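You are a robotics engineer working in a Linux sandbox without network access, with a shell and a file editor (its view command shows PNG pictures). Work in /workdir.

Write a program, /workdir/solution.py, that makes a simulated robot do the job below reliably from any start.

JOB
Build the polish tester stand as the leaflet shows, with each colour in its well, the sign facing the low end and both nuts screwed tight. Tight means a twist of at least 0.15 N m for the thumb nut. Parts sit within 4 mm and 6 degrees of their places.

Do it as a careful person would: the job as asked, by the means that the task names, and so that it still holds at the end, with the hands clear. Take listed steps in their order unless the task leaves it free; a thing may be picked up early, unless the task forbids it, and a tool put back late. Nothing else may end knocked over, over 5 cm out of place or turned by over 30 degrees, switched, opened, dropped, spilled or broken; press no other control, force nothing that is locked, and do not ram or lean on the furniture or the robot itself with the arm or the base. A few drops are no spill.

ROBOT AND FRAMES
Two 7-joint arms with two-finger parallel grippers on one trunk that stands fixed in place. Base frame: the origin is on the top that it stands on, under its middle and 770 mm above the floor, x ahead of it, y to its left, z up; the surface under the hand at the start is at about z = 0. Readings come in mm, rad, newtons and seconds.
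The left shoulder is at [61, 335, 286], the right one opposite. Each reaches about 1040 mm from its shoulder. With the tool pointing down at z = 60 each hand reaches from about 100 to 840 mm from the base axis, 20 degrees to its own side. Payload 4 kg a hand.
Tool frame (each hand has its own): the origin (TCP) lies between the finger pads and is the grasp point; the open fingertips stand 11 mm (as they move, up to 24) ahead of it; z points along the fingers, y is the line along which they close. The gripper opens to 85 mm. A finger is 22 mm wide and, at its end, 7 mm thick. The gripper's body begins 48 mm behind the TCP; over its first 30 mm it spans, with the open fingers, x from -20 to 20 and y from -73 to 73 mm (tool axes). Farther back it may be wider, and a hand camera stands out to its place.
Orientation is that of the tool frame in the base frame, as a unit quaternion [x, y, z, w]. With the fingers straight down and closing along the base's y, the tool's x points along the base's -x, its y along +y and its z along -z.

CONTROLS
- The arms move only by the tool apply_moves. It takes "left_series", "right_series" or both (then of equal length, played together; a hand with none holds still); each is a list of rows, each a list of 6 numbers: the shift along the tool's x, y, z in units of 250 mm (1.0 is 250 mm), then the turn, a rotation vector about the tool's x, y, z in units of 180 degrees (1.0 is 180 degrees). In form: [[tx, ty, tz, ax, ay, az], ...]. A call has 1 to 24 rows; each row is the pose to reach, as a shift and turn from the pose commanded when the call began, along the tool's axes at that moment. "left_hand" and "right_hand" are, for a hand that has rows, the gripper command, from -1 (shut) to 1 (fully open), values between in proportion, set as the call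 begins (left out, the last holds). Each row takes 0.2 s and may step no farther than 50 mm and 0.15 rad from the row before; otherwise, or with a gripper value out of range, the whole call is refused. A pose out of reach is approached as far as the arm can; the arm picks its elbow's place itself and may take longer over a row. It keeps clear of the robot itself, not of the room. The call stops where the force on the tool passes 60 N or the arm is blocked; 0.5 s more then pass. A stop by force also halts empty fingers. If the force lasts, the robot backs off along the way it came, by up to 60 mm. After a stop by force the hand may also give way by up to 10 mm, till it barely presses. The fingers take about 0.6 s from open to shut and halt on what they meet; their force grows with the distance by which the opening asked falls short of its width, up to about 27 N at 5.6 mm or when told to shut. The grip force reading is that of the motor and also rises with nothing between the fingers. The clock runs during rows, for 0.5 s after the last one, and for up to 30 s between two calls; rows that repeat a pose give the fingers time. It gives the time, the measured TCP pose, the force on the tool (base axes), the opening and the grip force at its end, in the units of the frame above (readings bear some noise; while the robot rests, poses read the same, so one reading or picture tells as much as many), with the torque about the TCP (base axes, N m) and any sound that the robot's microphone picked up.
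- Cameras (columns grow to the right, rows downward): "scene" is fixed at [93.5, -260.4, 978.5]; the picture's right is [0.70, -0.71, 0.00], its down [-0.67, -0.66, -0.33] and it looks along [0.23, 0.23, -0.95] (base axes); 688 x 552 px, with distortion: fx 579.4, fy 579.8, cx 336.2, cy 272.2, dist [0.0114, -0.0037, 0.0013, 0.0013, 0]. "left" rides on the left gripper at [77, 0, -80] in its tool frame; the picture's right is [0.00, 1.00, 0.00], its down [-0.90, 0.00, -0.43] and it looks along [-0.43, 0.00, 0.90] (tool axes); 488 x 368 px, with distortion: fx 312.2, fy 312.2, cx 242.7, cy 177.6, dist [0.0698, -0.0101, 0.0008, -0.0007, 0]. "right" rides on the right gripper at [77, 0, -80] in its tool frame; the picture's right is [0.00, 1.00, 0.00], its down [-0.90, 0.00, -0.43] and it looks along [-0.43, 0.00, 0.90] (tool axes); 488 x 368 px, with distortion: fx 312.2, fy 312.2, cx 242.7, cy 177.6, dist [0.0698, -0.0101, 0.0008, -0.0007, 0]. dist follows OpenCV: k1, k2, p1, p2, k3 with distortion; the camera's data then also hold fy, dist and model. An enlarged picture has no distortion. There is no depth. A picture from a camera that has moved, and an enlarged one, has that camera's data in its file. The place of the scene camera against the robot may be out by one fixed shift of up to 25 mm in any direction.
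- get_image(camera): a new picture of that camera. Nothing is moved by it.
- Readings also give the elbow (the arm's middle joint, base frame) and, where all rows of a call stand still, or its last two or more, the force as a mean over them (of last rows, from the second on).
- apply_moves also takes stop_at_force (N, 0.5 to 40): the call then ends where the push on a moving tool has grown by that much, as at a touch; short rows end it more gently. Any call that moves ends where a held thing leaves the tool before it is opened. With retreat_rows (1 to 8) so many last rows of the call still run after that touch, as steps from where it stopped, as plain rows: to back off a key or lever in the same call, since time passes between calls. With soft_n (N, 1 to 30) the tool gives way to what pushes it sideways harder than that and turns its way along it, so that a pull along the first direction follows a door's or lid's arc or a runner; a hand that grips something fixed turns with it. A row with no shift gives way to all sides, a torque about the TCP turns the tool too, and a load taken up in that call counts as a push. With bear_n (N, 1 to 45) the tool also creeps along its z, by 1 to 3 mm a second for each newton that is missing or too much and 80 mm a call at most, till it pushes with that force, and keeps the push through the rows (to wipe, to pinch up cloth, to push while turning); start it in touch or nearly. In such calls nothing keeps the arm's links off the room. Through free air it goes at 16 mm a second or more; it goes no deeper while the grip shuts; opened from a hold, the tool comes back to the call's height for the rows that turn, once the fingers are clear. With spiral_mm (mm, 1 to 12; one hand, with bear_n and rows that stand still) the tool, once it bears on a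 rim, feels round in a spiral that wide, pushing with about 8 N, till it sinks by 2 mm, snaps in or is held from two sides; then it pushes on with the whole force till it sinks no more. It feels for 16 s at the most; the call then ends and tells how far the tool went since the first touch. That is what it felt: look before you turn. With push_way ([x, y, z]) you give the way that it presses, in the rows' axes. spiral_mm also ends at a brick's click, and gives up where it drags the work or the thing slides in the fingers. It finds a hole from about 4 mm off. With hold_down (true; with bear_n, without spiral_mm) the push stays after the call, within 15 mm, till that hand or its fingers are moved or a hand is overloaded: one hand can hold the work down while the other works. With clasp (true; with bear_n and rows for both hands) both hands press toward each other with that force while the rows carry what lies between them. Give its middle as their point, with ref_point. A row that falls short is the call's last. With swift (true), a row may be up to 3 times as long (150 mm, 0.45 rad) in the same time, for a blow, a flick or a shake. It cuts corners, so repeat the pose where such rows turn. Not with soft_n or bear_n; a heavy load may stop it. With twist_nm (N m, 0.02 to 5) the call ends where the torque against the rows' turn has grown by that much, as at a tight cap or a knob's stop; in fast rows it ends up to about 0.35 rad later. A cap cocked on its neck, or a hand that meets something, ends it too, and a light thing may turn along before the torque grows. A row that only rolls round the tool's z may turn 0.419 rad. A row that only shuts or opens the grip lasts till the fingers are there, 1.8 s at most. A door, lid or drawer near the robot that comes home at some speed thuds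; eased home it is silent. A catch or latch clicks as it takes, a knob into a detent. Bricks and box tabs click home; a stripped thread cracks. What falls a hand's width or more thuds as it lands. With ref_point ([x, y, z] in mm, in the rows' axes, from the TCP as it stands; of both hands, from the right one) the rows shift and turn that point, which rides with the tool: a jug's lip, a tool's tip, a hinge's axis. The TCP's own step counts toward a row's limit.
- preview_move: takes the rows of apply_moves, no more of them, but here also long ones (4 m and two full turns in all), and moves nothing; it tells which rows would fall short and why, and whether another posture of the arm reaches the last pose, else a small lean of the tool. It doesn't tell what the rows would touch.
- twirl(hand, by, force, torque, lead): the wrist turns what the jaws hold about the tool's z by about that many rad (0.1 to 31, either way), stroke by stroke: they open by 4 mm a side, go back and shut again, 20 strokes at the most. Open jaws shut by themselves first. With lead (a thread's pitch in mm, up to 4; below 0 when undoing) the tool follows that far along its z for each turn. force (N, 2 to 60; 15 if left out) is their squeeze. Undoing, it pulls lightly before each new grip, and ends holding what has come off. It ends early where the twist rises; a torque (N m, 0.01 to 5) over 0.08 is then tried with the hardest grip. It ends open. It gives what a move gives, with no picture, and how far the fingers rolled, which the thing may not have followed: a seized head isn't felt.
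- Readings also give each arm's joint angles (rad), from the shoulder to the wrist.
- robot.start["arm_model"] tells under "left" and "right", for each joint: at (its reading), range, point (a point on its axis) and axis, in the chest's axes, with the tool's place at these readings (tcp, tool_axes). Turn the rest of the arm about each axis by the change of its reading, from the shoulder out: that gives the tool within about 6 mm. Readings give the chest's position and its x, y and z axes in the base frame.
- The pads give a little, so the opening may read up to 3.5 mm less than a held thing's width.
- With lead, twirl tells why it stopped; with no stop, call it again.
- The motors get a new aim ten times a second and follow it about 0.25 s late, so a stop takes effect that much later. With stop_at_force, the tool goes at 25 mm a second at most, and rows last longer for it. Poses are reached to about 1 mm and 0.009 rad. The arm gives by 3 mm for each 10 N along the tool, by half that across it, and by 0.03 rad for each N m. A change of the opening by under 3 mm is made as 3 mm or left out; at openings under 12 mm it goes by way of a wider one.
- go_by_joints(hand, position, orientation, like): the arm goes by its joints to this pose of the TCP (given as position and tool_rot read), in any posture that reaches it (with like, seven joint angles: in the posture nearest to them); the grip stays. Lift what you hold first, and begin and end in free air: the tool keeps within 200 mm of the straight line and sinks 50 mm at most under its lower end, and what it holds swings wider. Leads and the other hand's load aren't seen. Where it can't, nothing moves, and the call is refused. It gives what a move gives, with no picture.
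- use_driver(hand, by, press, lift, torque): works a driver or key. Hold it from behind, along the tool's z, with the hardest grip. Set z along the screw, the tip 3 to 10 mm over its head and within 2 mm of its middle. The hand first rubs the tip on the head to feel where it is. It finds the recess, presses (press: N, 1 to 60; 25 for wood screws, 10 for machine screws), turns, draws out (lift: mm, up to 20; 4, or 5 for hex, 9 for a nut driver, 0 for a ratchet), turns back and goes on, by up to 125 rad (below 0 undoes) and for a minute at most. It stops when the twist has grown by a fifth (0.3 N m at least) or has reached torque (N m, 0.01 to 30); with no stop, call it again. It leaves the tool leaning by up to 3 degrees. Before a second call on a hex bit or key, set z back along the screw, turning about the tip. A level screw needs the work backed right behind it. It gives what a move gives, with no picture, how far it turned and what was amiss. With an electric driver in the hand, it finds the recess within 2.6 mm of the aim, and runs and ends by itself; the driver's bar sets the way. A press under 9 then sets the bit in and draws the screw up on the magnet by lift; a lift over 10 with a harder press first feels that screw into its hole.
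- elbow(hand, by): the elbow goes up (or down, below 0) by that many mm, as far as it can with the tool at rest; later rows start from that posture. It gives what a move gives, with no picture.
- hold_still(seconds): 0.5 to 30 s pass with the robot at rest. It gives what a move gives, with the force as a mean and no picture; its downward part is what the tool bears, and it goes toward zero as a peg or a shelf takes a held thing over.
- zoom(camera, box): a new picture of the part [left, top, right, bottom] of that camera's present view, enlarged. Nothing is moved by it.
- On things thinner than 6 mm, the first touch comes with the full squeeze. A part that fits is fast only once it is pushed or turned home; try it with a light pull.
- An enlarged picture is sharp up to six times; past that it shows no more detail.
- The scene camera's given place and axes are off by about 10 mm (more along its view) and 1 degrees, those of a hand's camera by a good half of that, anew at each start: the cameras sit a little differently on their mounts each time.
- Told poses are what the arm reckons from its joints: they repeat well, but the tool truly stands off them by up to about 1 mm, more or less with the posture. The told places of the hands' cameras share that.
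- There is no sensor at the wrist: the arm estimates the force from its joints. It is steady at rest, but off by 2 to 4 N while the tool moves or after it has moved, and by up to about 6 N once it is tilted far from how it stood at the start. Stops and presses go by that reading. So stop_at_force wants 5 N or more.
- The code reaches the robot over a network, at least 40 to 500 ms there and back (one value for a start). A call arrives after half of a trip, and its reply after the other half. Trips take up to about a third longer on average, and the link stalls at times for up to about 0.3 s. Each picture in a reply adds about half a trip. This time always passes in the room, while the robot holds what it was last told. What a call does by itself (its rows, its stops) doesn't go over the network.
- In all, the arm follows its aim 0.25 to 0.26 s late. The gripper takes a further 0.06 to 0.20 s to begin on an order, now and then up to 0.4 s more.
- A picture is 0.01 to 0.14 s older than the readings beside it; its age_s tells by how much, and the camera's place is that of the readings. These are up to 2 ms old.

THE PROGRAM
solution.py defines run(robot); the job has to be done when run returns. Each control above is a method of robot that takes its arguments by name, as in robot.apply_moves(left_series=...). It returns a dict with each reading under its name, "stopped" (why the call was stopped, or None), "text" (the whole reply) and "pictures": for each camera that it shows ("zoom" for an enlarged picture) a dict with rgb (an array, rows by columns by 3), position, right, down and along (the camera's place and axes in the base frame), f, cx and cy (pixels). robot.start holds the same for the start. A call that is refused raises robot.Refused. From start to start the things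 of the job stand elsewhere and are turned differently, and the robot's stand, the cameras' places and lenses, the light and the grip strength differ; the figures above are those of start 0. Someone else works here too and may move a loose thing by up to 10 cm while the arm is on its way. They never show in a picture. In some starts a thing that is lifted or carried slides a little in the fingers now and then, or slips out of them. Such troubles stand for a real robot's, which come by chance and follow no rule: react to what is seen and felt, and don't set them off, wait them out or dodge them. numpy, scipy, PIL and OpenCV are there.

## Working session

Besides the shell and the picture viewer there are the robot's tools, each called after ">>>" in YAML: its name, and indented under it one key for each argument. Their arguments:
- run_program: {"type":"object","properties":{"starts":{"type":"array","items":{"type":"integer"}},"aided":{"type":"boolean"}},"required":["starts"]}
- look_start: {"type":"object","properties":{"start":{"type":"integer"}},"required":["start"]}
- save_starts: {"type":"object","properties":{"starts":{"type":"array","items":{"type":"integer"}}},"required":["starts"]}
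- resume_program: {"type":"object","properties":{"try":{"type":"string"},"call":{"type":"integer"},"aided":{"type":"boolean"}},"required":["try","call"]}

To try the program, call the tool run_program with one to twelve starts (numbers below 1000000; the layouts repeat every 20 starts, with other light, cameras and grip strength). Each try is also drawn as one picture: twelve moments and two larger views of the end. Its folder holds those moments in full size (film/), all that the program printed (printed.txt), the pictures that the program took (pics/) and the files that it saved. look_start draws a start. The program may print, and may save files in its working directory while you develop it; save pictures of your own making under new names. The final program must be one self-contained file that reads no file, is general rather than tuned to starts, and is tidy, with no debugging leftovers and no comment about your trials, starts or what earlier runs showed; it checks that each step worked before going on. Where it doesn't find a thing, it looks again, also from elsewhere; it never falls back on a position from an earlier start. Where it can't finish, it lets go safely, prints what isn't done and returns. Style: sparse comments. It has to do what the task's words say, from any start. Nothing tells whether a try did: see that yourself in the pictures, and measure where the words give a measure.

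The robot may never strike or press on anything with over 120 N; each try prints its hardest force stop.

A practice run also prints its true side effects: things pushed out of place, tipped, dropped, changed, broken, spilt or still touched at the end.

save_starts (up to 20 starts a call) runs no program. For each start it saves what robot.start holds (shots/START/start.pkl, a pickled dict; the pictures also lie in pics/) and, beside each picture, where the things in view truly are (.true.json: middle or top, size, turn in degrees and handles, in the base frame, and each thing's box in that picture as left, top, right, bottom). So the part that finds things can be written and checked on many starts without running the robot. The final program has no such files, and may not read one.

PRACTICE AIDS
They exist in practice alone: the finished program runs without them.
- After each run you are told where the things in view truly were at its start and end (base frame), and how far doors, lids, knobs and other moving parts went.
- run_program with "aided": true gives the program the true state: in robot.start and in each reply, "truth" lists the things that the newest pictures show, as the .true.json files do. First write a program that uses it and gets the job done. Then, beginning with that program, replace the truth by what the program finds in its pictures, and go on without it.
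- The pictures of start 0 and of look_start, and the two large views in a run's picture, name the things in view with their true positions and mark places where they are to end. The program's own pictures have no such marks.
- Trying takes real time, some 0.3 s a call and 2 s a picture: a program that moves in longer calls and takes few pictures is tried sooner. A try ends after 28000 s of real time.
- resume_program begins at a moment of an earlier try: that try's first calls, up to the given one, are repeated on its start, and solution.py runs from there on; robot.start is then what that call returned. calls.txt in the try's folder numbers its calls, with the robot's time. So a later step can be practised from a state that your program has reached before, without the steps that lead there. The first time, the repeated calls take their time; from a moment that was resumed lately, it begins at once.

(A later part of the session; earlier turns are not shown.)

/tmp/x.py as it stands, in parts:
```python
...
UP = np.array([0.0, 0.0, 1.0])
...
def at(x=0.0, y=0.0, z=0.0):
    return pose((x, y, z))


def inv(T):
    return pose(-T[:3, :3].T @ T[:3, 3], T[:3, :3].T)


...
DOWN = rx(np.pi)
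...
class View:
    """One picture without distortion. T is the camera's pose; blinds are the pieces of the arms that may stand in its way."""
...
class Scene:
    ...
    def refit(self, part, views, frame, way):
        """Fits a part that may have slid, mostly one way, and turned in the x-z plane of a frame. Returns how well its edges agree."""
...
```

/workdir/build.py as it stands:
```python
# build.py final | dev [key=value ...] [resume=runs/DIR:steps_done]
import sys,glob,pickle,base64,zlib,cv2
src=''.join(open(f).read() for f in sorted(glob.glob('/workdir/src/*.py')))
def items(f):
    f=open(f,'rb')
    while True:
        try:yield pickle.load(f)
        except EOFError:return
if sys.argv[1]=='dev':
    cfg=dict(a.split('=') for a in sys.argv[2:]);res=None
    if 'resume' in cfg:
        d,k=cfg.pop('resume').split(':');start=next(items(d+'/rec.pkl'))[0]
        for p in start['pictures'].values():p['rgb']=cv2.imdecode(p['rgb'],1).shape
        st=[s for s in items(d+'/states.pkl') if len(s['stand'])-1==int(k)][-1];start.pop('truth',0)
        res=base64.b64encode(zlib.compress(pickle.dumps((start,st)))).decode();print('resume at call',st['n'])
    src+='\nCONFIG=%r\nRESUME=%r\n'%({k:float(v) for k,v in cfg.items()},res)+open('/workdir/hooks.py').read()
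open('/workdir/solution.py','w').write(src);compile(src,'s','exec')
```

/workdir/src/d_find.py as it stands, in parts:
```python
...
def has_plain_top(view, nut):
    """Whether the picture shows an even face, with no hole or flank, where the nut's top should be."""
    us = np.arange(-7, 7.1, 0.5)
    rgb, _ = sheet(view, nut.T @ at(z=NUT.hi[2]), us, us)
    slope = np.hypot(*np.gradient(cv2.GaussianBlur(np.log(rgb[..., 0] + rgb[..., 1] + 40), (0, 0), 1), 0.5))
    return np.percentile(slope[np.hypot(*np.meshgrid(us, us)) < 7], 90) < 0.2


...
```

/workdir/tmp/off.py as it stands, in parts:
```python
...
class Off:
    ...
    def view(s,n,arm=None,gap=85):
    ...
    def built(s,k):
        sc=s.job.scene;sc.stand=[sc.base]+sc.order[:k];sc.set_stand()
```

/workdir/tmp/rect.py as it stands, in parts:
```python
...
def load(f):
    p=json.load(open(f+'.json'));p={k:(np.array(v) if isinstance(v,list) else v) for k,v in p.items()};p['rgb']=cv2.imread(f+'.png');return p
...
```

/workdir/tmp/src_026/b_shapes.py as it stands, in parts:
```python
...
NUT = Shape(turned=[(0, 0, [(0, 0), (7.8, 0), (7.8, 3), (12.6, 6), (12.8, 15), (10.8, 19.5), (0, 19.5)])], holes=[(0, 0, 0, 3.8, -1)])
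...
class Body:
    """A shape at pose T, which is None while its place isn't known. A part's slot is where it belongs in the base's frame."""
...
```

```bash
cd /workdir && cat tmp/t87.py; echo ------; cat tmp/t86.py; echo -----; cat hooks.py
```

```text
exec(open('/workdir/tmp/off.py').read())
import re
def items(f):
    f=open(f,'rb')
    while True:
        try:yield pickle.load(f)
        except EOFError:return
def blemish(view,T):
    us=np.arange(-7,7.1,0.5)
    rgb,P=sheet(view,T@at(z=19.5),us,us);L=cv2.GaussianBlur(np.log(rgb[...,:2].sum(-1)+40),(0,0),1)
    g=np.hypot(*np.gradient(L))*2;return np.percentile(g[np.hypot(*np.meshgrid(us,us))<7],90)
half=int(sys.argv[1]);out=[];vals=[];keep=[]
for d in sorted(glob.glob('/workdir/runs/02[0-5]*')+glob.glob('/workdir/runs/01[46]*'))[half::2]:
    if not os.path.exists(d+'/states.pkl'):continue
    held={};part=''
    for l in open(d+'/log.txt'):
        m=re.match(r'\[(\d+) \d+s\] (.*)',l)
        if not m:continue
        n,t=int(m[1]),m[2]
        if t.startswith('plan'):part=t.split()[1];plan_=t
        if t.startswith('load') and part=='nut':last=(n,t)
        if t.startswith('   part vs seat') and part=='nut':held[n-1]=(plan_,last[1])
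    if not held:continue
    sts=list(items(d+'/states.pkl'));it=items(d+'/rec.pkl');start=next(it)[0]
    def six(t):
        v=np.array(re.search(r'\((.*)\)',t)[1].replace('|','').split(),float);return pose(v[:3],turn(rad(v[3:])))
    for n,name,k,r in it:
        if n not in held or name!='zoom':continue
        st=[s for s in sts if s['n']<=n][-1];h=HANDS.index(k['camera']);p=dict(r['pictures']['zoom']);p['rgb']=cv2.imdecode(p['rgb'],1)
        V=View(p,st['arms'][h]['mount'],[]);tool=camera_pose(p)@inv(st['arms'][h]['camera'])
        T=tool@inv(six(held[n][0]))@six(held[n][1]);b=blemish(V,T);vals.append(b);keep.append((p,st['arms'][h]['mount'],T,os.path.basename(d)+':%d'%n))
        if b>0.17:
            im=draw(V,[Body(NUT,T)],1);cv2.putText(im,os.path.basename(d)[4:]+':%d %.2f'%(n,b),(5,18),0,.6,(0,0,255),2);out.append(im)
print(len(vals),len(out),np.percentile(vals,[0,25,50,75,90,95,100]).round(3).tolist())
pickle.dump(out[::1+len(out)//10],open(f'/workdir/tmp/ims{half}.pkl','wb'));pickle.dump(keep,open(f'/workdir/tmp/held{half}.pkl','wb'))
------
exec(open('/workdir/tmp/off.py').read())
def blemish(view,T):
    us=np.arange(-7,7.1,0.5)
    rgb,P=sheet(view,T@at(z=19.5),us,us);L=cv2.GaussianBlur(np.log(rgb[...,:2].sum(-1)+40),(0,0),1)
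    g=np.hypot(*np.gradient(L))*2;return np.percentile(g[np.hypot(*np.meshgrid(us,us))<7],90)
ims=[]
for n,own,h,k in [(190,356,'r',12),(190,359,'r',12),(182,407,'r',12),(182,410,'r',12),(196,541,'r',13),(196,544,'r',13),(196,632,'l',13),(196,635,'l',13)]:
    o=Off(f'/workdir/runs/026_start{n}');o.built(k);sc=o.job.scene;nut=sc.order[k]
    own=min(o.z,key=lambda c:abs(c-own));res=[]
    for h in 'rl':
        V=o.view(own,h,gap=25);nut.T=V.tool@inv(at(z=30)@DOWN)
        s=sc.refit(nut,[V],V.tool@at(z=6),-UP);res.append((s,h,blemish(V,nut.T),draw(V,[nut],1)))
    print(n,own,[(round(r[0],2),r[1],round(float(r[2]),3)) for r in res]);ims.append(max(res,key=lambda r:r[0])[3])
grid(ims,4)
D=pickle.load(open('/workdir/tmp/nuts.pkl','rb'))
def vw(r):return View(r['p'],r['mount'],[Body(finger_shape(round(r['gap'])),r['tool'])])
for lo,hi in (0.99,2),(-.5,.5),(-2,-.9):
    print(lo,np.percentile([blemish(vw(x['close']),at(*x['log'][1])@at(*-NUT.middle)) for x in D if lo<x['log'][2]<hi and x['log'][0]>0.7],[0,5,50,95,100]).tolist())
-----


# ================= dev hooks
import pickle, time, base64, zlib, traceback
np.set_printoptions(precision=1, suppress=True, linewidth=200)
class Stop(BaseException): pass
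def pack(r):
    r = dict(r)
    if r.get('pictures'):
        r['pictures'] = {k: dict(p, rgb=cv2.imencode('.png', np.asarray(p['rgb'], np.uint8))[1]) for k, p in r['pictures'].items()}
    return r
def unpack(r):
    r = dict(r)
    if r.get('pictures'):
        r['pictures'] = {k: dict(p, rgb=cv2.imdecode(p['rgb'], 1)) for k, p in r['pictures'].items()}
    return r
class Dev: n = 0; t = 0; out = None; job = None; setbacks = 0; t0 = time.time(); text = ''
def log(*a):
    if Dev.out: print('[%d %.0fs]' % (Dev.n, Dev.t), *a, file=Dev.out, flush=True)
class Recorder:
    def __init__(s, robot, start): s.robot, s.start, s.Refused, s.f = robot, start, robot.Refused, open('rec.pkl', 'wb')
    def __getattr__(s, name):
        def call(**k):
            if time.time() - Dev.t0 > CONFIG.get('minutes', 70) * 60: raise Stop('time')
            t0 = time.time(); r = getattr(s.robot, name)(**k); r['real'] = time.time() - t0; Dev.n += 1; Dev.t = r.get('t', Dev.t)
            pickle.dump((Dev.n, name, k, pack(r)), s.f); s.f.flush()
            extra = [l for l in r['text'].split('\n') if l and not l.startswith(('left_', 'right_', 't:', 'chest'))]
            extra = [l for l in extra if 'joints allow' not in l]; Dev.text = ' / '.join(extra)[:300]
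            if name == 'twirl': log(r['stopped'], [r[k['hand'] + x] for x in ('_position', '_finger_gap', '_ft_force', '_torque')], r[k['hand'] + '_joint angles'][-1], [t['centre'] for t in r.get('truth', []) if 'nut' in t['name']])
            if name not in ('zoom', 'apply_moves') or any('sound' in l or 'heard' in l or 'reach' in l or 'left the' in l for l in extra): log(name, ' / '.join(extra)[:400])
            return r
        return call
def bodies_of(sc): return [sc.base, sc.leaflet, *sc.boards, *sc.parts]
def state_of(job):
    sc = job.scene; B = bodies_of(sc)
    return dict(n=Dev.n, bare=sc.bare, B=[(b.T, b.last) for b in B], stand=[B.index(b) for b in sc.stand], racks=[(r.shape is RACKS[SIDE], r.T) for r in sc.racks],
                arms=[{k: getattr(a, k) for k in ('T', 'aim', 'elbow', 'joints', 'gap', 'mount', 'wood', 'watching', 'axis', 'camera', 'force', 'torque')} for a in job.arms])
def restore(job, st):
    sc = job.scene; B = bodies_of(sc); Dev.n = st['n']; sc.bare = st.get('bare', np.zeros((127, 67), np.float32))
    for b, v in zip(B, st['B']): b.T, b.last = v[:2]
    sc.stand = [B[k] for k in st['stand']]; sc.racks = [Body(RACKS[SIDE if k else BRACE], T) for k, T in st['racks']]
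    for a, v in zip(job.arms, st['arms']): a.__dict__.update(v)
def six(T): return '(%.1f %.1f %.1f | %.1f %.1f %.1f)' % (*T[:3, 3], *np.degrees(turn_of(T)))
def spy(cls, name, before=None, after=None):
    f = getattr(cls, name)
    def g(*a, **k):
        c = before(*a, **k) if before else None
        r = f(*a, **k)
        if after: after(c, r, *a, **k)
        return r
    setattr(cls, name, g)
def r2(v): return v if v is None else '%.2f' % v
def off_seat(p): return six(inv(nearest_twin(p.shape, Dev.job.scene.seat(p), p.T)) @ p.T) if p.T is not None else None
def advancing(j, p):
    if p is not getattr(Dev, 'part', None): log('=====', p.name)
    Dev.part = p
spy(Job, 'advance', advancing)
def checkpoint(c, r, j, *a):
    if Dev.out:
        with open('states.pkl', 'ab') as f: pickle.dump(state_of(j), f)
    log('checkpoint', len(j.scene.stand) - 1)
    if len(j.scene.stand) - 1 >= CONFIG.get('steps', 99): raise Stop('steps')
spy(Job, 'confirm', None, checkpoint); spy(Looker, 'survey', None, checkpoint)
spy(Looker, 'calibrate', None, lambda c, r, j, w, cl: log('calibrate', r, *[six(a.mount) for a in j.arms], six(j.scene.base.T), r2(agreement(cl, j.scene.base)[0])))
spy(Scene, 'find_all', None, lambda c, r, s, v: log('found', *['%s %s' % (b.name[:4], None if b.T is None else '%s/%.1f' % (b.middle.round().astype(int), b.T[2, 2])) for b in [s.leaflet, *s.boards, *s.parts]]))
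spy(Job, 'choose', None, lambda c, l, j, p, f: log('plan', p.name, l.arm.hand, 'w%d' % l.width, six(l.G), 'tilts', np.degrees(np.arccos(np.clip(-np.array([(l.start @ l.G)[2, 2], (l.end @ l.G)[2, 2]]), -1, 1))).round(), l.final))
spy(Scene, 'study', lambda s, p, v: p.T, lambda c, r, s, p, v: log('study', r2(r), six(inv(c) @ p.T), p.middle, r2(p.T[2, 2])))
spy(Job, 'fit_load', lambda j, a, v: a.grasp, lambda c, r, j, a, v: log('load', r2(r), six(a.leg.G @ a.grasp)))
spy(Scene, 'fit_stand', lambda s, *a: s.base.T, lambda c, r, s, *a: log('stand', r2(r), six(inv(c) @ s.base.T), *['%s%s' % (b.name[0], (inv(s.base.T @ b.slot) @ b.T)[:2, 3]) for b in s.stand[1:] if b.shape in (SIDE, TRAY)]))
def felt(c, r, a, T, *k):
    p = a.held
    log('feel', r, 'to go %.1f' % apart(a.T, T)[0], 'F', a.force - c, off_seat(p) if p and a.leg.final else '', 'q3 %.2f' % a.joints[2])
spy(Arm, 'feel', lambda a, *k: a.force, felt)
spy(Arm, 'wiggle', lambda a, f: (a.T, Dev.n), lambda c, r, a, f: log('wiggle', r, Dev.n - c[1], (a.T[:3, 3] - c[0][:3, 3]) @ Dev.job.scene.base.T[:3, :3], a.force))
def refitted(c, r, s, p, v, f, w):
    if not any(a.held is p for a in Dev.job.arms): log('refit', p.name, r2(r), off_seat(p), [r2(agreement([w], p, s.known(p, s.leaflet))[0]) for w in v], [r2(presence(w, p, s.known(p, s.leaflet))) for w in v])
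spy(Scene, 'refit', None, refitted)
spy(Scene, 'verify', None, lambda c, r, s, p, v: r or log('VERIFY FAILED', p.name))
spy(Scene, 'rediscover', lambda *a: time.process_time(), lambda c, r, s, p, *a: log('rediscover', p.name, None if p.T is None else (p.middle, six(p.T)), '%.0f s' % (time.process_time() - c)))
spy(Mover, 'park', None, lambda c, r, j, a, *k, **kk: log('park', a.hand, a.T[:3, 3], k[1:] and k[1]))
spy(Mover, 'sidestep', lambda j, a: a.T, lambda c, r, j, a: log('sidestep', a.hand, a.T[:3, 3] - c[:3, 3]))
spy(Looker, 'inspect', lambda j: log('===== inspect'))
def played(c, r, a, rows, gap=None, **k):
    if 'twist_nm' in k: log('stroke', r, 'torque %.2f -> %.2f' % (c[0][2], a.torque[2]), 'rolled %.2f' % turn_of(inv(c[1]) @ a.T)[2], a.force, 'gap %.1f' % a.gap)
    if k.get('stop_at_force') == 12: log('lead-in', r, a.force)
spy(Arm, 'play', lambda a, *k, **kk: (a.torque, a.T), played)
spy(Scene, 'line_up', lambda s, v: v.T, lambda c, r, s, v: log('line_up', r, r2(s.stand_agreement([v], 15)), (place(v.T @ inv(c), s.base.middle) - s.base.middle) @ v.T[:3, :3], [r2(agreement([v], b, s.known())[0]) for b in s.stand[:4]]))
spy(Job, 'aim', None, lambda c, r, j, a: log('   part vs seat', off_seat(a.held)))
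spy(Arm, 'grip', None, lambda c, r, a, g: log('grip %.0f -> %.1f' % (g, a.gap)))
spy(Body, 'forget', lambda b: log('forget', b.name))
spy(Scene, 'locate', None, lambda c, r, s, b, *a: b.last is not None and log('locate', b.name, None if b.T is None else (b.middle, r2(b.T[2, 2]))))
def setback(j):
    Dev.setbacks += 1; log('SETBACK', traceback.format_exc().strip().split('\n')[-1])
    if Dev.setbacks >= CONFIG.get('setbacks', 99): raise Stop('setbacks')
spy(Mover, 'withdraw', setback)
def made(c, r, j, robot):
    Dev.job = j; Dev.dropped = set(); Dev.rng = np.random.default_rng(int(abs(robot.start['left_position'][0]) * 10))
    if Dev.state: restore(j, Dev.state); j.survey = lambda: None
    if Dev.state and isinstance(robot, Recorder) and 'left_position' in robot.robot.start:
        for a in j.arms: a.note(robot.robot.start)
spy(Mover, '__init__', None, made)
plain_follow = Mover.follow
def dropping(j, arm, route, gap):
    p = arm.held
    if p and p not in Dev.dropped:
        Dev.dropped.add(p)
        if Dev.rng.random() < CONFIG.get('drop', 0):
            path = [T for leg in route for T in leg]; k = Dev.rng.integers(1, len(path))
            arm.go(path[:k + 1]); log('DROP', p.name, p.middle)
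            arm.held = None; arm.go(path[k:k + 3], gap=opening(arm.leg.width)); arm.held = p; arm.grip(0)
    plain_follow(j, arm, route, gap)
Mover.follow = dropping
plain_run = run
def run(robot):
    start, Dev.state = robot.start, None
    if RESUME:
        start, Dev.state = pickle.loads(zlib.decompress(base64.b64decode(RESUME)))
        for p in start['pictures'].values(): p['rgb'] = np.zeros(p['rgb'], np.uint8)
    Dev.out = open('log.txt', 'w'); Dev.t0 = time.time(); rec = Recorder(robot, start)
    pickle.dump((pack(start), Dev.state), rec.f)
    try: plain_run(rec)
    except Stop as e: print('dev stop', e)
    except Exception: log(traceback.format_exc()); raise
    finally: log('END real %.0f s' % (time.time() - Dev.t0))
```

```bash
cd /workdir && cat > tmp/t89.py <<'E'
exec(open('/workdir/tmp/off.py').read())
res=[]
for h in (0,1):
    for p,mount,T,name in pickle.load(open(f'/workdir/tmp/held{h}.pkl','rb')):
        ok=has_plain_top(View(p,mount,[]),Body(NUT,T));res.append(bool(ok))
        if not ok:print(name)
print(len(res),sum(res))
for n,own,h,k in [(190,356,'r',12),(190,359,'r',12),(182,407,'r',12),(182,410,'r',12),(196,541,'r',13),(196,544,'r',13),(196,632,'l',13),(196,635,'l',13)]:
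    o=Off(f'/workdir/runs/026_start{n}');o.built(k);sc=o.job.scene;nut=sc.order[k]
    own=min(o.z,key=lambda c:abs(c-own))
    V=o.view(own,h,gap=25);nut.T=V.tool@inv(at(z=30)@DOWN)
    s=sc.refit(nut,[V],V.tool@at(z=6),-UP);print(n,own,round(s,2),has_plain_top(V,nut))
E
python3 tmp/t89.py; ls runs/026_start190 runs/026_start190/film; cat runs/026_start190/printed.txt; grep -n "MAST\|SHOULDER_POST" src/b_shapes.py
```

```text
022_start136:488
022_start136:491
022_start136:497
022_start136:501
022_start136:507
182 177
190 356 0.59 False
190 359 0.65 False
182 407 0.48 False
182 410 0.41 False
196 541 0.64 False
196 544 0.66 False
196 632 0.58 False
196 635 0.56 False
runs/026_start190:
calls.txt
film
film.png
pics
printed.txt
solution.py

runs/026_start190/film:
00_0s.png
01_77s.png
02_178s.png
03_358s.png
04_693s.png
05_967s.png
06_1195s.png
07_1638s.png
08_2253s.png
09_2800s.png
10_3272s.png
11_3671s.png
nut: it slipped out of the fingers
nut: it isn't on its stud
nut: it wasn't found
nut: it wasn't found
nut: it wasn't found
nut: it wasn't found
nut: it wasn't found
nut: it wasn't found
nut: it wasn't found
nut: it wasn't found
nut: it wasn't found
nut: it wasn't found
nut: it wasn't found
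nut: it wasn't found
nut: it wasn't found
nut: it wasn't found
nut: it wasn't found
nut: it wasn't found
nut: it wasn't found
nut: it wasn't found
nut: it wasn't found
nut: it wasn't found
nut: it wasn't found
nut: it wasn't found
nut: it wasn't found
nut: it wasn't found
nut: it wasn't found
Stopped: too many attempts for the nut. Not fitted: nut, nut.
152:SHOULDER_POST = Shape(turned=[(0, 0, [(0, 0), (58, 0), (58, 190), (52, 190), (52, 350), (0, 350)])])
154:MAST = Shape([box(-100, 88, -55, 55, 0, 110), box(-300, 15, -20, 20, 0, 1000)])
```

View /workdir/runs/026_start190/film.png

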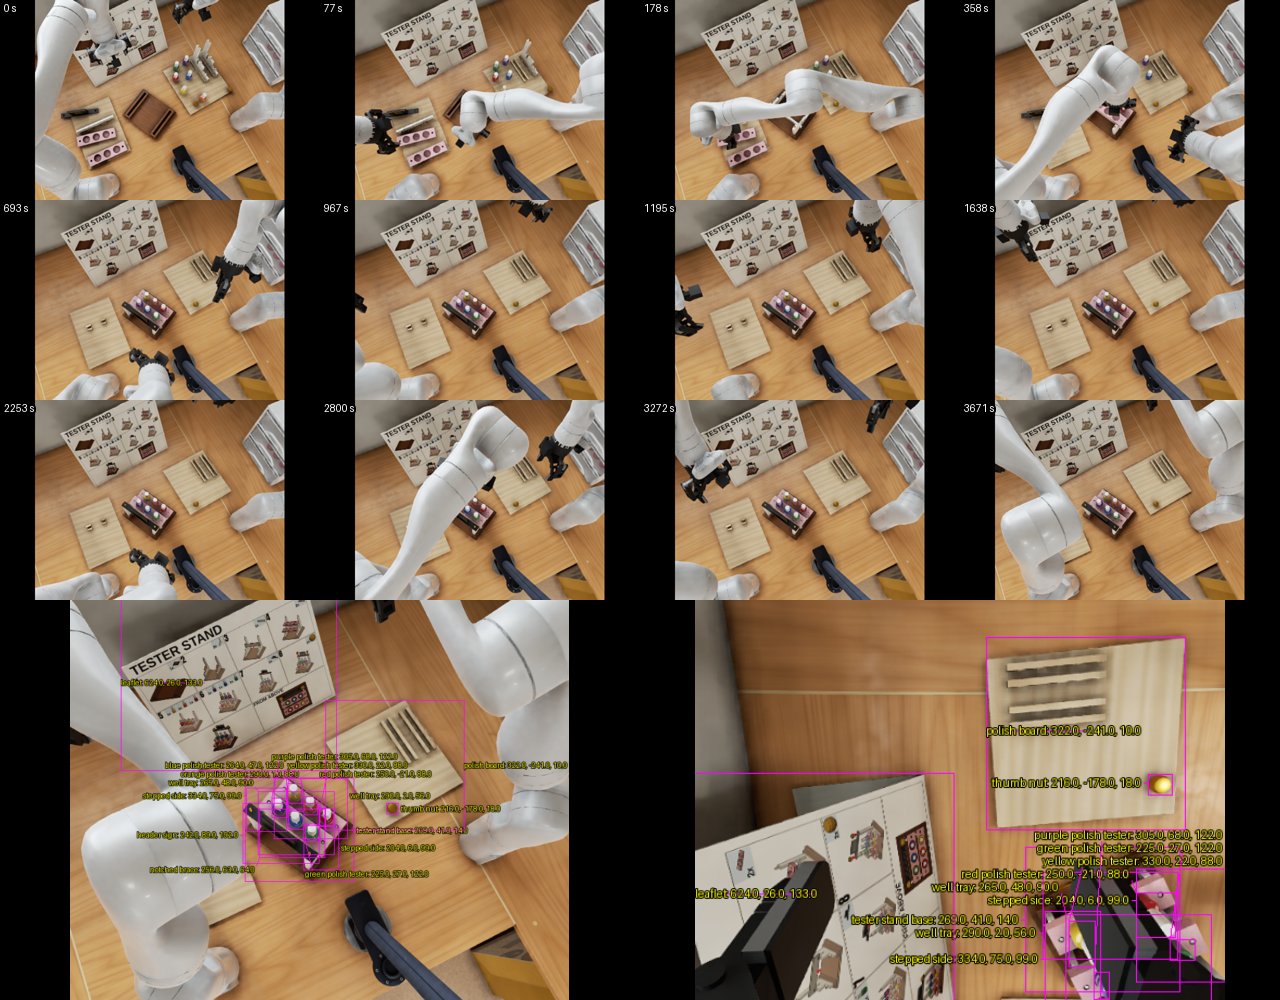

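```bash
cd /workdir && python3 build.py final && (python3 -m pyflakes solution.py 2>&1 | head); python3 - <<'E'
import ast,re,collections
s=open('/workdir/solution.py').read();t=ast.parse(s)
names=collections.Counter(re.findall(r'[A-Za-z_]\w*',s))
for n in ast.walk(t):
    if isinstance(n,(ast.FunctionDef,ast.ClassDef)) and names[n.name]<2:print('unused',n.name)
    if isinstance(n,ast.Name) and isinstance(n.ctx,ast.Store) and names[n.id]<2:print('unused',n.id)
print(len(s.split('\n')),max(map(len,s.split('\n'))))
for l in s.split('\n'):
    if '#' in l and not l.startswith('# ----'):print(l.strip()[:170])
print([l for l in s.split('\n') if 'open(' in l or 'print(' in l or 'truth' in l])
E
head -30 solution.py; cat tmp/fake.py | head -30
```

```text
python3.13: No module named pyflakes
unused run
unused on_level
2136 150
SPAN = 74.0          # slots, pegs and studs lie this far to each side of the stand's middle
CLUTTER = Shape([box(-900, 900, 140, 600, 0, 345), box(-900, 900, 235, 600, 0, 620)])     # past a board's edge, at the table's ends
# The ways a thing can lie on a level top, the usual one first.
# The ways in which it may be set down to be taken anew.
# Each colour as it looks beside wood of colour WOOD: two shades that it ranges between, and how far it strays from them.
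COLOURS = (("red", "orange", "yellow"), ("green", "blue", "purple"))     # front and back row, left to right from the gold strip
# ---- loose things
# ---- the stand
# ---- kinematics, with the elbow up
# ---- moving
# ---- looking
BACK = 40.0          # the hand comes and goes along its fingers from this far
PLAY = 14.0          # the fingers open this much wider than what they take
# Where a part may be taken: a point between the pads, the closing axis, the width there,
# how far the fingertips may reach past the point (best first) and a price.
# How far above its seat a part meets what takes it.
# Up to what height over its seat a part is caught by what takes it, where that is more than usual.
# How a side enters its slot, one end first: shift across and along, height of that end over the rim, slant in degrees.
STROKE, RUN_DOWN = rad(110), 24     # the roll of one stroke, and more strokes than a nut needs to come down
# ---- taking and leaving
# ---- fitting parts
['                print(f"{part.name}: it doesn\'t sit in its place")', '            print(f"{name}: {why}")', '        print(f"Stopped: {why}. Not fitted: {\', \'.join(part.name for part in job.scene.todo()) or \'nothing that was seen\'}.")']
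from collections import Counter
from contextlib import suppress
from functools import cached_property, lru_cache

import cv2
import numpy as np
from scipy.ndimage import uniform_filter
from scipy.spatial.transform import Rotation
from scipy.stats import qmc

HANDS = ("left", "right")
UP = np.array([0.0, 0.0, 1.0])
rad = np.radians


# ---------------------------------------------------------------- geometry

def unit(v):
    v = np.asarray(v, float)
    return v / (np.linalg.norm(v, axis=-1, keepdims=True) + 1e-12)


def wrap(a):
    return (a + np.pi) % (2 * np.pi) - np.pi


def pose(p=(0, 0, 0), R=np.eye(3)):
    T = np.eye(4)
    T[:3, :3], T[:3, 3] = R, p
    return T
# kinematic stand-in: no pictures, truth poses; checks planning, reach and clearances
exec(open('dev.py').read())
import json
def layout(s):
    st=pickle.load(open('shots/%d/start.pkl'%s,'rb'))
    tr=[json.load(open(f)) for f in glob.glob('shots/%d/pics/*.true.json'%s)];tr=[t if isinstance(t,list) else t['things'] for t in tr]
    return st,truth_bodies(tr),([t for l in tr for t in l if t['name']=='leaflet']+[dict(centre=[690,0],yaw=-90)])[0]
class Fake:
    class Refused(Exception):pass
    def __init__(s,st):s.start=st;s.t=0
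def sim(s,verbose=False):
    st,TB,L=layout(s);R=Fake(st);job=Job(R);sc=job.scene;log=[];worst={}
    sc.base.T=[b for b in TB if b.shape is BASE][0].T
    sc.leaflet.T=at(*L['centre'][:2])@rz(rad(L['yaw']))@resting(LEAFLET,rx(rad(55)))
    used=[];sc.bare=np.full((127,67),60,np.float32);sc.bare[:,:8]=0;sc.bare[:,56:]=0
    for p in sc.parts:
        c=[x for x in TB if x.shape is p.shape and x not in used and (p.shape is not BOTTLE or p.colour in x.name)]
        if c:p.T=c[0].T;used.append(c[0]);lo=p.heights[0];p.T=at(z=(8 if lo>4 else 0)-lo)@p.T
        else:log.append('no '+p.name)
    br=sc.of(BRACE)[0];T=br.T if br.T[1,0]<0 else br.T@rz(np.pi);sc.boards[0].T=T@at(0,-34,-8);sc.racks=[Body(RACKS[BRACE],T)]
    S=sorted([p for p in sc.of(SIDE) if p.T is not None],key=lambda p:-p.T[1,3]);sc.boards[1].T=S[0].T@at(-40,-40,-8);sc.racks+=[Body(RACKS[SIDE],p.T) for p in S]
    def play(a,rows,gap=None,**o):
        if 'bear_n' in o:return
        if gap is not None:a.gap=gap if gap>0 else job.w
        R.t+=.7+.2*len(rows)*(1.0 if 'stop_at_force' not in o else 1)
        for T in rows:
            d,w=apart(a.T,T);k=3 if o.get('swift') else 1
            if (d>50*k or w>.15*k) and not (d<.01 and w<.419):log.append('step %d %.2f'%(d,w))
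            a.T=a.aim=T;j,sl=a.solve(T)
            if abs(j[6]-a.joints[6])>1 and R.t>9:log.append('jump %s %s'%(job.cur,a.hand))
```

```bash
cd /workdir && grep -n -B3 -A12 "on_level" src/*.py | head -50; grep -ln on_level dev.py hooks.py replay.py tmp/off.py; cat src/a_geom.py src/c_fit.py | sed -n 30,310p
```

```text
src/c_fit.py-37-        Q = (P - self.T[:3, 3]) @ self.T[:3, :3]
src/c_fit.py-38-        return self.f * Q[..., :2] / np.maximum(Q[..., 2:], 1) + self.centre
src/c_fit.py-39-
src/c_fit.py:40:    def on_level(self, uv, z):
src/c_fit.py-41-        D = np.c_[(np.atleast_2d(uv) - self.centre) / self.f, np.ones(len(np.atleast_2d(uv)))] @ self.T[:3, :3].T
src/c_fit.py-42-        return self.T[:3, 3] + D * ((z - self.T[2, 3]) / np.minimum(D[:, 2], -1e-3))[:, None]
src/c_fit.py-43-
src/c_fit.py-44-    def pull(self, P, normal):
src/c_fit.py-45-        """How fast (px per mm) points move along their normals in the picture as they move in space."""
src/c_fit.py-46-        Q = (P - self.T[:3, 3]) @ self.T[:3, :3]
src/c_fit.py-47-        return (self.f / Q[:, 2:] * np.c_[normal, -np.sum(normal * Q[:, :2], 1) / Q[:, 2]]) @ self.T[:3, :3].T
src/c_fit.py-48-
src/c_fit.py-49-    def pixel(self, p):
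src/c_fit.py-50-        """The size in mm of a pixel at point p."""
src/c_fit.py-51-        return (p - self.T[:3, 3]) @ self.T[:3, 2] / self.f
src/c_fit.py-52-
    return T


def turn(w):
    return Rotation.from_rotvec(w).as_matrix()


def turn_of(R):
    return Rotation.from_matrix(R[..., :3, :3]).as_rotvec()


def rx(a):
    return pose(R=turn([a, 0, 0]))


def ry(a):
    return pose(R=turn([0, a, 0]))


def rz(a):
    return pose(R=turn([0, 0, a]))


def at(x=0.0, y=0.0, z=0.0):
    return pose((x, y, z))


def inv(T):
    return pose(-T[:3, :3].T @ T[:3, 3], T[:3, :3].T)


def carry(T, P):
    """Points P (n, 3) taken through one pose or a stack of poses."""
    return np.asarray(P, float) @ np.swapaxes(T[..., :3, :3], -1, -2) + T[..., None, :3, 3]


def place(T, p):
    return T[:3, :3] @ np.asarray(p, float) + T[:3, 3]


def heading(T):
    return np.arctan2(T[1, 0], T[0, 0])


def apart(A, B):
    """Distance (mm) and angle (rad) between two poses."""
    return np.linalg.norm(A[:3, 3] - B[:3, 3]), np.linalg.norm(turn_of(A[:3, :3].T @ B[:3, :3]))


def between(A, B, s):
    w = turn_of(A[:3, :3].T @ B[:3, :3])
    return pose(A[:3, 3] * (1 - s) + B[:3, 3] * s, A[:3, :3] @ turn(w * s))


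def swing_to(a, b):
    """The smallest turn, as a rotation vector, that takes direction a to direction b."""
    n = np.cross(a, b)
    return unit(n) * np.arctan2(np.linalg.norm(n, axis=-1), np.sum(a * b, axis=-1))[..., None]


DOWN = rx(np.pi)


# ---------------------------------------------------------------- pictures and fitting

def fingertip(gap):
    """How far ahead of the TCP the fingers end at this opening."""
    return np.interp(gap, [0, 20, 40, 60, 75, 85], [24, 23.5, 21.7, 18.3, 14.5, 11])


def camera_pose(picture):
    axes = np.array([picture[k] for k in ("right", "down", "along")]).T
    return pose(picture["position"], Rotation.from_matrix(axes).as_matrix())


@lru_cache
def finger_shape(gap):
    """The fingers and their links at one opening, as they stand in a picture's way."""
    g, z = gap / 2, fingertip(gap)
    one = [box(-11, 11, g + 1.2, g + 7, z - 38, z), box(-8, 8, g + 2, g + 15, z - 45, z - 8), box(-20, 20, g + 0.5, g + 34, z - 70, z - 38)]
    return Shape(one + [np.sort(b * (1, -1, 1), 0) for b in one])


class View:
    """One picture without distortion. T is the camera's pose; blinds are the pieces of the arms that may stand in its way."""

    def __init__(self, picture, mount, blinds):
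        self.f, self.centre = picture["f"], np.array([picture["cx"], picture["cy"]])
        self.rgb = np.asarray(picture["rgb"], np.uint8)
        self.size = np.array(self.rgb.shape[1::-1])
        self.told = camera_pose(picture)
        self.T = self.told @ mount
        self.blinds = blinds
        self.smooth = cv2.GaussianBlur(np.sqrt(self.rgb.astype(np.float32) + 8) * 24, (0, 0), 0.8)
        self.odds = None

    def project(self, P):
        Q = (P - self.T[:3, 3]) @ self.T[:3, :3]
        return self.f * Q[..., :2] / np.maximum(Q[..., 2:], 1) + self.centre

    def on_level(self, uv, z):
        D = np.c_[(np.atleast_2d(uv) - self.centre) / self.f, np.ones(len(np.atleast_2d(uv)))] @ self.T[:3, :3].T
        return self.T[:3, 3] + D * ((z - self.T[2, 3]) / np.minimum(D[:, 2], -1e-3))[:, None]

    def pull(self, P, normal):
        """How fast (px per mm) points move along their normals in the picture as they move in space."""
        Q = (P - self.T[:3, 3]) @ self.T[:3, :3]
        return (self.f / Q[:, 2:] * np.c_[normal, -np.sum(normal * Q[:, :2], 1) / Q[:, 2]]) @ self.T[:3, :3].T

    def pixel(self, p):
        """The size in mm of a pixel at point p."""
        return (p - self.T[:3, 3]) @ self.T[:3, 2] / self.f

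    def sees(self, P, bodies, own=None, border=3):
        uv = self.project(P)
        seen = np.all((uv > border) & (uv < self.size - 1 - border), 1)
        eye = self.T[:3, 3]
        for b in [*bodies, *self.blinds]:
            if seen.any():
                rays = unit(P[seen] - eye)
                if np.linalg.norm(np.cross(rays, b.middle - eye), axis=1).min() > b.shape.radius + 3:
                    continue
            back = inv(b.T)
            seen[seen] = ~b.shape.hides(carry(back, P[seen]), place(back, eye), -0.3 if b is own else 1.5 if b in self.blinds else 0.8)
        return seen

    def edges_of(self, body, bodies):
        """The body's visible edge samples: points in its own frame and their outward normals in the picture."""
        E = body.shape.outline(place(inv(body.T), self.T[:3, 3]))
        R, P = body.T[:3, :3], carry(body.T, E[:, 0])
        out = (E[:, 2] + E[:, 3]) @ R.T
        grounded = (P[:, 2] < 9.5) & (out[:, 2] < -0.5)
        keep = ~grounded & self.sees(P + 0.15 * out, [body] + [b for b in bodies if b is not body], body)
        E, P, out = E[keep], P[keep], out[keep]
        uv = self.project(P)
        along = self.project(P + E[:, 1] @ R.T) - uv
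        normal = unit(along[:, ::-1] * (1, -1))
        normal *= np.where(np.sum((self.project(P + out) - uv) * normal, 1) < 0, -1, 1)[:, None]
        keep = np.linalg.norm(along, axis=1) * self.pixel(body.middle) > 0.25
        return E[keep, 0], normal[keep]

    def strength(self, uv, normal, offsets):
        """How sharply the colour changes across each edge sample, at these offsets (px) along its normal."""
        total = 0
        for side in (-1.5, 0, 1.5):
            Q = (uv + side * normal[:, ::-1] * (1, -1))[:, None] + np.asarray(offsets)[:, None] * normal[:, None]
            total = total + sample(self.smooth, Q + 0.7 * normal[:, None]) - sample(self.smooth, Q - 0.7 * normal[:, None])
        return np.linalg.norm(total, axis=-1) / 3

    def match(self, uv, normal, reach):
        """For each edge sample, the offset (px) of the likeliest edge within reach, and a weight for it."""
        offsets = np.arange(-np.ceil(reach) - 1, np.ceil(reach) + 1.1, 0.5)
        S = self.strength(uv, normal, offsets)
        peak = (S[:, 1:-1] > S[:, :-2]) & (S[:, 1:-1] >= S[:, 2:])
        merit = peak * S[:, 1:-1] / (S[:, 1:-1] + 30) * np.exp(-0.5 * (offsets[1:-1] / (0.7 * reach)) ** 2)
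        k, n = merit.argmax(1) + 1, np.arange(len(uv))
        a, b, c = S[n, k - 1], S[n, k], S[n, k + 1]
        found = offsets[k] + 0.25 * (a - c) / np.minimum(a - 2 * b + c, -1e-6)
        return np.where(merit.max(1) > 0, found, 0), (merit.max(1) > 0) * b ** 2 / (b ** 2 + 14 ** 2)


def sample(image, uv):
    flat = np.asarray(uv, np.float32).reshape(-1, 2)
    grid = np.zeros((-(-max(len(flat), 1) // 1024) * 1024, 2), np.float32)
    grid[:len(flat)] = flat
    got = cv2.remap(image, grid.reshape(-1, 1024, 2), None, cv2.INTER_LINEAR, borderMode=cv2.BORDER_REPLICATE)
    return got.reshape(-1, *image.shape[2:])[:len(flat)].reshape(*np.shape(uv)[:-1], *image.shape[2:])


def moved(frame, motion):
    return frame @ pose(motion[:3], turn(motion[3:])) @ inv(frame)


def motion_rows(frame, P, pull):
    return np.c_[pull @ frame[:3, :3], np.cross(P - frame[:3, 3], pull) @ frame[:3, :3]]


class Freedom:
    """A rigid motion that a fit may give to some bodies or views: shifts (mm) and turns (degrees) in a frame, with their spreads."""

    def __init__(self, things, frame, shift, tilt):
        self.things = list(things)
        self.frames = dict(zip(map(id, self.things), frame if isinstance(frame, list) else [frame] * len(self.things)))
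        self.spread = np.r_[np.broadcast_to(shift, 3), rad(np.broadcast_to(tilt, 3))] + 1e-6
        self.moved = np.zeros(6)

    def rows(self, thing, P, pull):
        if id(thing) not in self.frames:
            return np.zeros((len(P), 6))
        return motion_rows(self.frames[id(thing)], P, pull)

    def apply(self, step):
        self.moved += step
        for thing in self.things:
            thing.T = moved(self.frames[id(thing)], step) @ thing.T


def pair_edges(views, bodies, others, reach):
    """Model edge samples paired with picture edges found within reach (mm)."""
    pairs = []
    for view in views:
        for body in bodies:
            X, normal = view.edges_of(body, [*bodies, *others])
            if len(X):
                uv, pixel = view.project(carry(body.T, X)), view.pixel(body.middle)
                offset, weight = view.match(uv, normal, max(1.5, reach / pixel))
                pairs.append((view, body, X, normal, uv + offset[:, None] * normal, weight, max(0.5, 0.4 * reach / pixel)))
    return pairs


def adjust(pairs, freedoms, rounds=3, trust=1.0):
    """Robust least squares over the freedoms. Returns the covariance of their motions."""
    prior = np.concatenate([f.spread for f in freedoms]) ** -2.0
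    H = np.diag(prior)
    for _ in range(rounds):
        H, g = np.diag(prior), -prior * np.concatenate([f.moved for f in freedoms])
        for view, body, X, normal, target, weight, scale in pairs:
            P = carry(body.T, X)
            miss, pull = np.sum((target - view.project(P)) * normal, 1), view.pull(P, normal)
            J = np.hstack([f.rows(body, P, pull) - f.rows(view, P, pull) for f in freedoms])
            w = weight / (1 + (miss / (scale * trust)) ** 2) / (2 * scale) ** 2
            H, g = H + J.T * w @ J, g + J.T @ (w * miss)
        for f, step in zip(freedoms, np.linalg.solve(H, g).reshape(-1, 6)):
            f.apply(step)
    return np.linalg.inv(H)


def fit(views, bodies, freedoms, others=(), reaches=(3, 1.5, 0.8, 0.5)):
    for reach in reaches:
        covariance = adjust(pair_edges(views, bodies, others, reach), freedoms)
    return covariance


def agreement(views, body, others=(), within=0.5):
    """The share of the body's visible edge samples that lie on a picture edge, and their number. Edges of all directions count alike."""
    shares, counts = [0.0], [1e-9]
    for view, _, X, normal, target, weight, _ in pair_edges(views, [body], others, 1.5 * within):
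        hits = weight * (np.abs(np.sum((target - view.project(carry(body.T, X))) * normal, 1)) < max(1.0, within / view.pixel(body.middle)))
        angle = np.arctan2(normal[:, 1], normal[:, 0])
        group = np.rint((angle - np.angle(np.exp(2j * angle).sum()) / 2) / (np.pi / 4)) % 4
        for k in set(group):
            shares.append(hits[group == k].mean())
            counts.append(np.sum(group == k))
    return np.average(shares, weights=np.minimum(counts, 25)), sum(counts)


def likeness(views, body, others=(), within=0.5):
    """The agreement in each picture, averaged by how much of the body shows there."""
    shares, counts = np.array([agreement([view], body, others, within) for view in views]).T
    return shares @ np.minimum(counts, 40) / (np.minimum(counts, 40).sum() + 5)


def snap(views, bodies, frame, motions, others=()):
    """Tries these small motions (n, 6) of the bodies in a frame and keeps the one that puts most edges on picture edges."""
    score = np.zeros(len(motions), np.float32)
    for view in views:
        for body in bodies:
            X, normal = view.edges_of(body, [*bodies, *others])
            X, normal = X[::1 + len(X) // 200], normal[::1 + len(X) // 200]
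            if len(X):
                P = carry(body.T, X)
                slide = motions.astype(np.float32) @ motion_rows(frame, P, view.pull(P, normal)).T.astype(np.float32)
                reach = int(min(np.abs(slide).max(), 90)) + 2
                S = view.strength(view.project(P), normal, np.arange(-reach, reach + 1.0))
                S = cv2.GaussianBlur(S / (S + 25), (0, 1), max(0.5, 0.4 / view.pixel(body.middle)))
                index = np.clip(slide + (reach + 0.5), 0, 2 * reach).astype(np.int32) + np.arange(len(X), dtype=np.int32) * (2 * reach + 1)
                score += S.take(index).sum(1)
    size = np.abs(motions / (np.abs(motions).max(0) + 1e-9)).max(1)
    best = motions[np.argmax(score * (1 - 0.03 * size))]
    for body in bodies:
        body.T = moved(frame, best) @ body.T


def lattice(x=(0, 1), y=(0, 1), z=(0, 1), roll=(0, 1), pitch=(0, 1), yaw=(0, 1)):
    """All motions within (range, step) of each shift (mm) and turn (degrees)."""
    axes = [np.arange(-int(r / s), int(r / s) + 1) * s for r, s in (x, y, z, roll, pitch, yaw)]
    return np.stack(np.meshgrid(*axes), -1).reshape(-1, 6) * np.r_[1, 1, 1, rad([1, 1, 1])]
```

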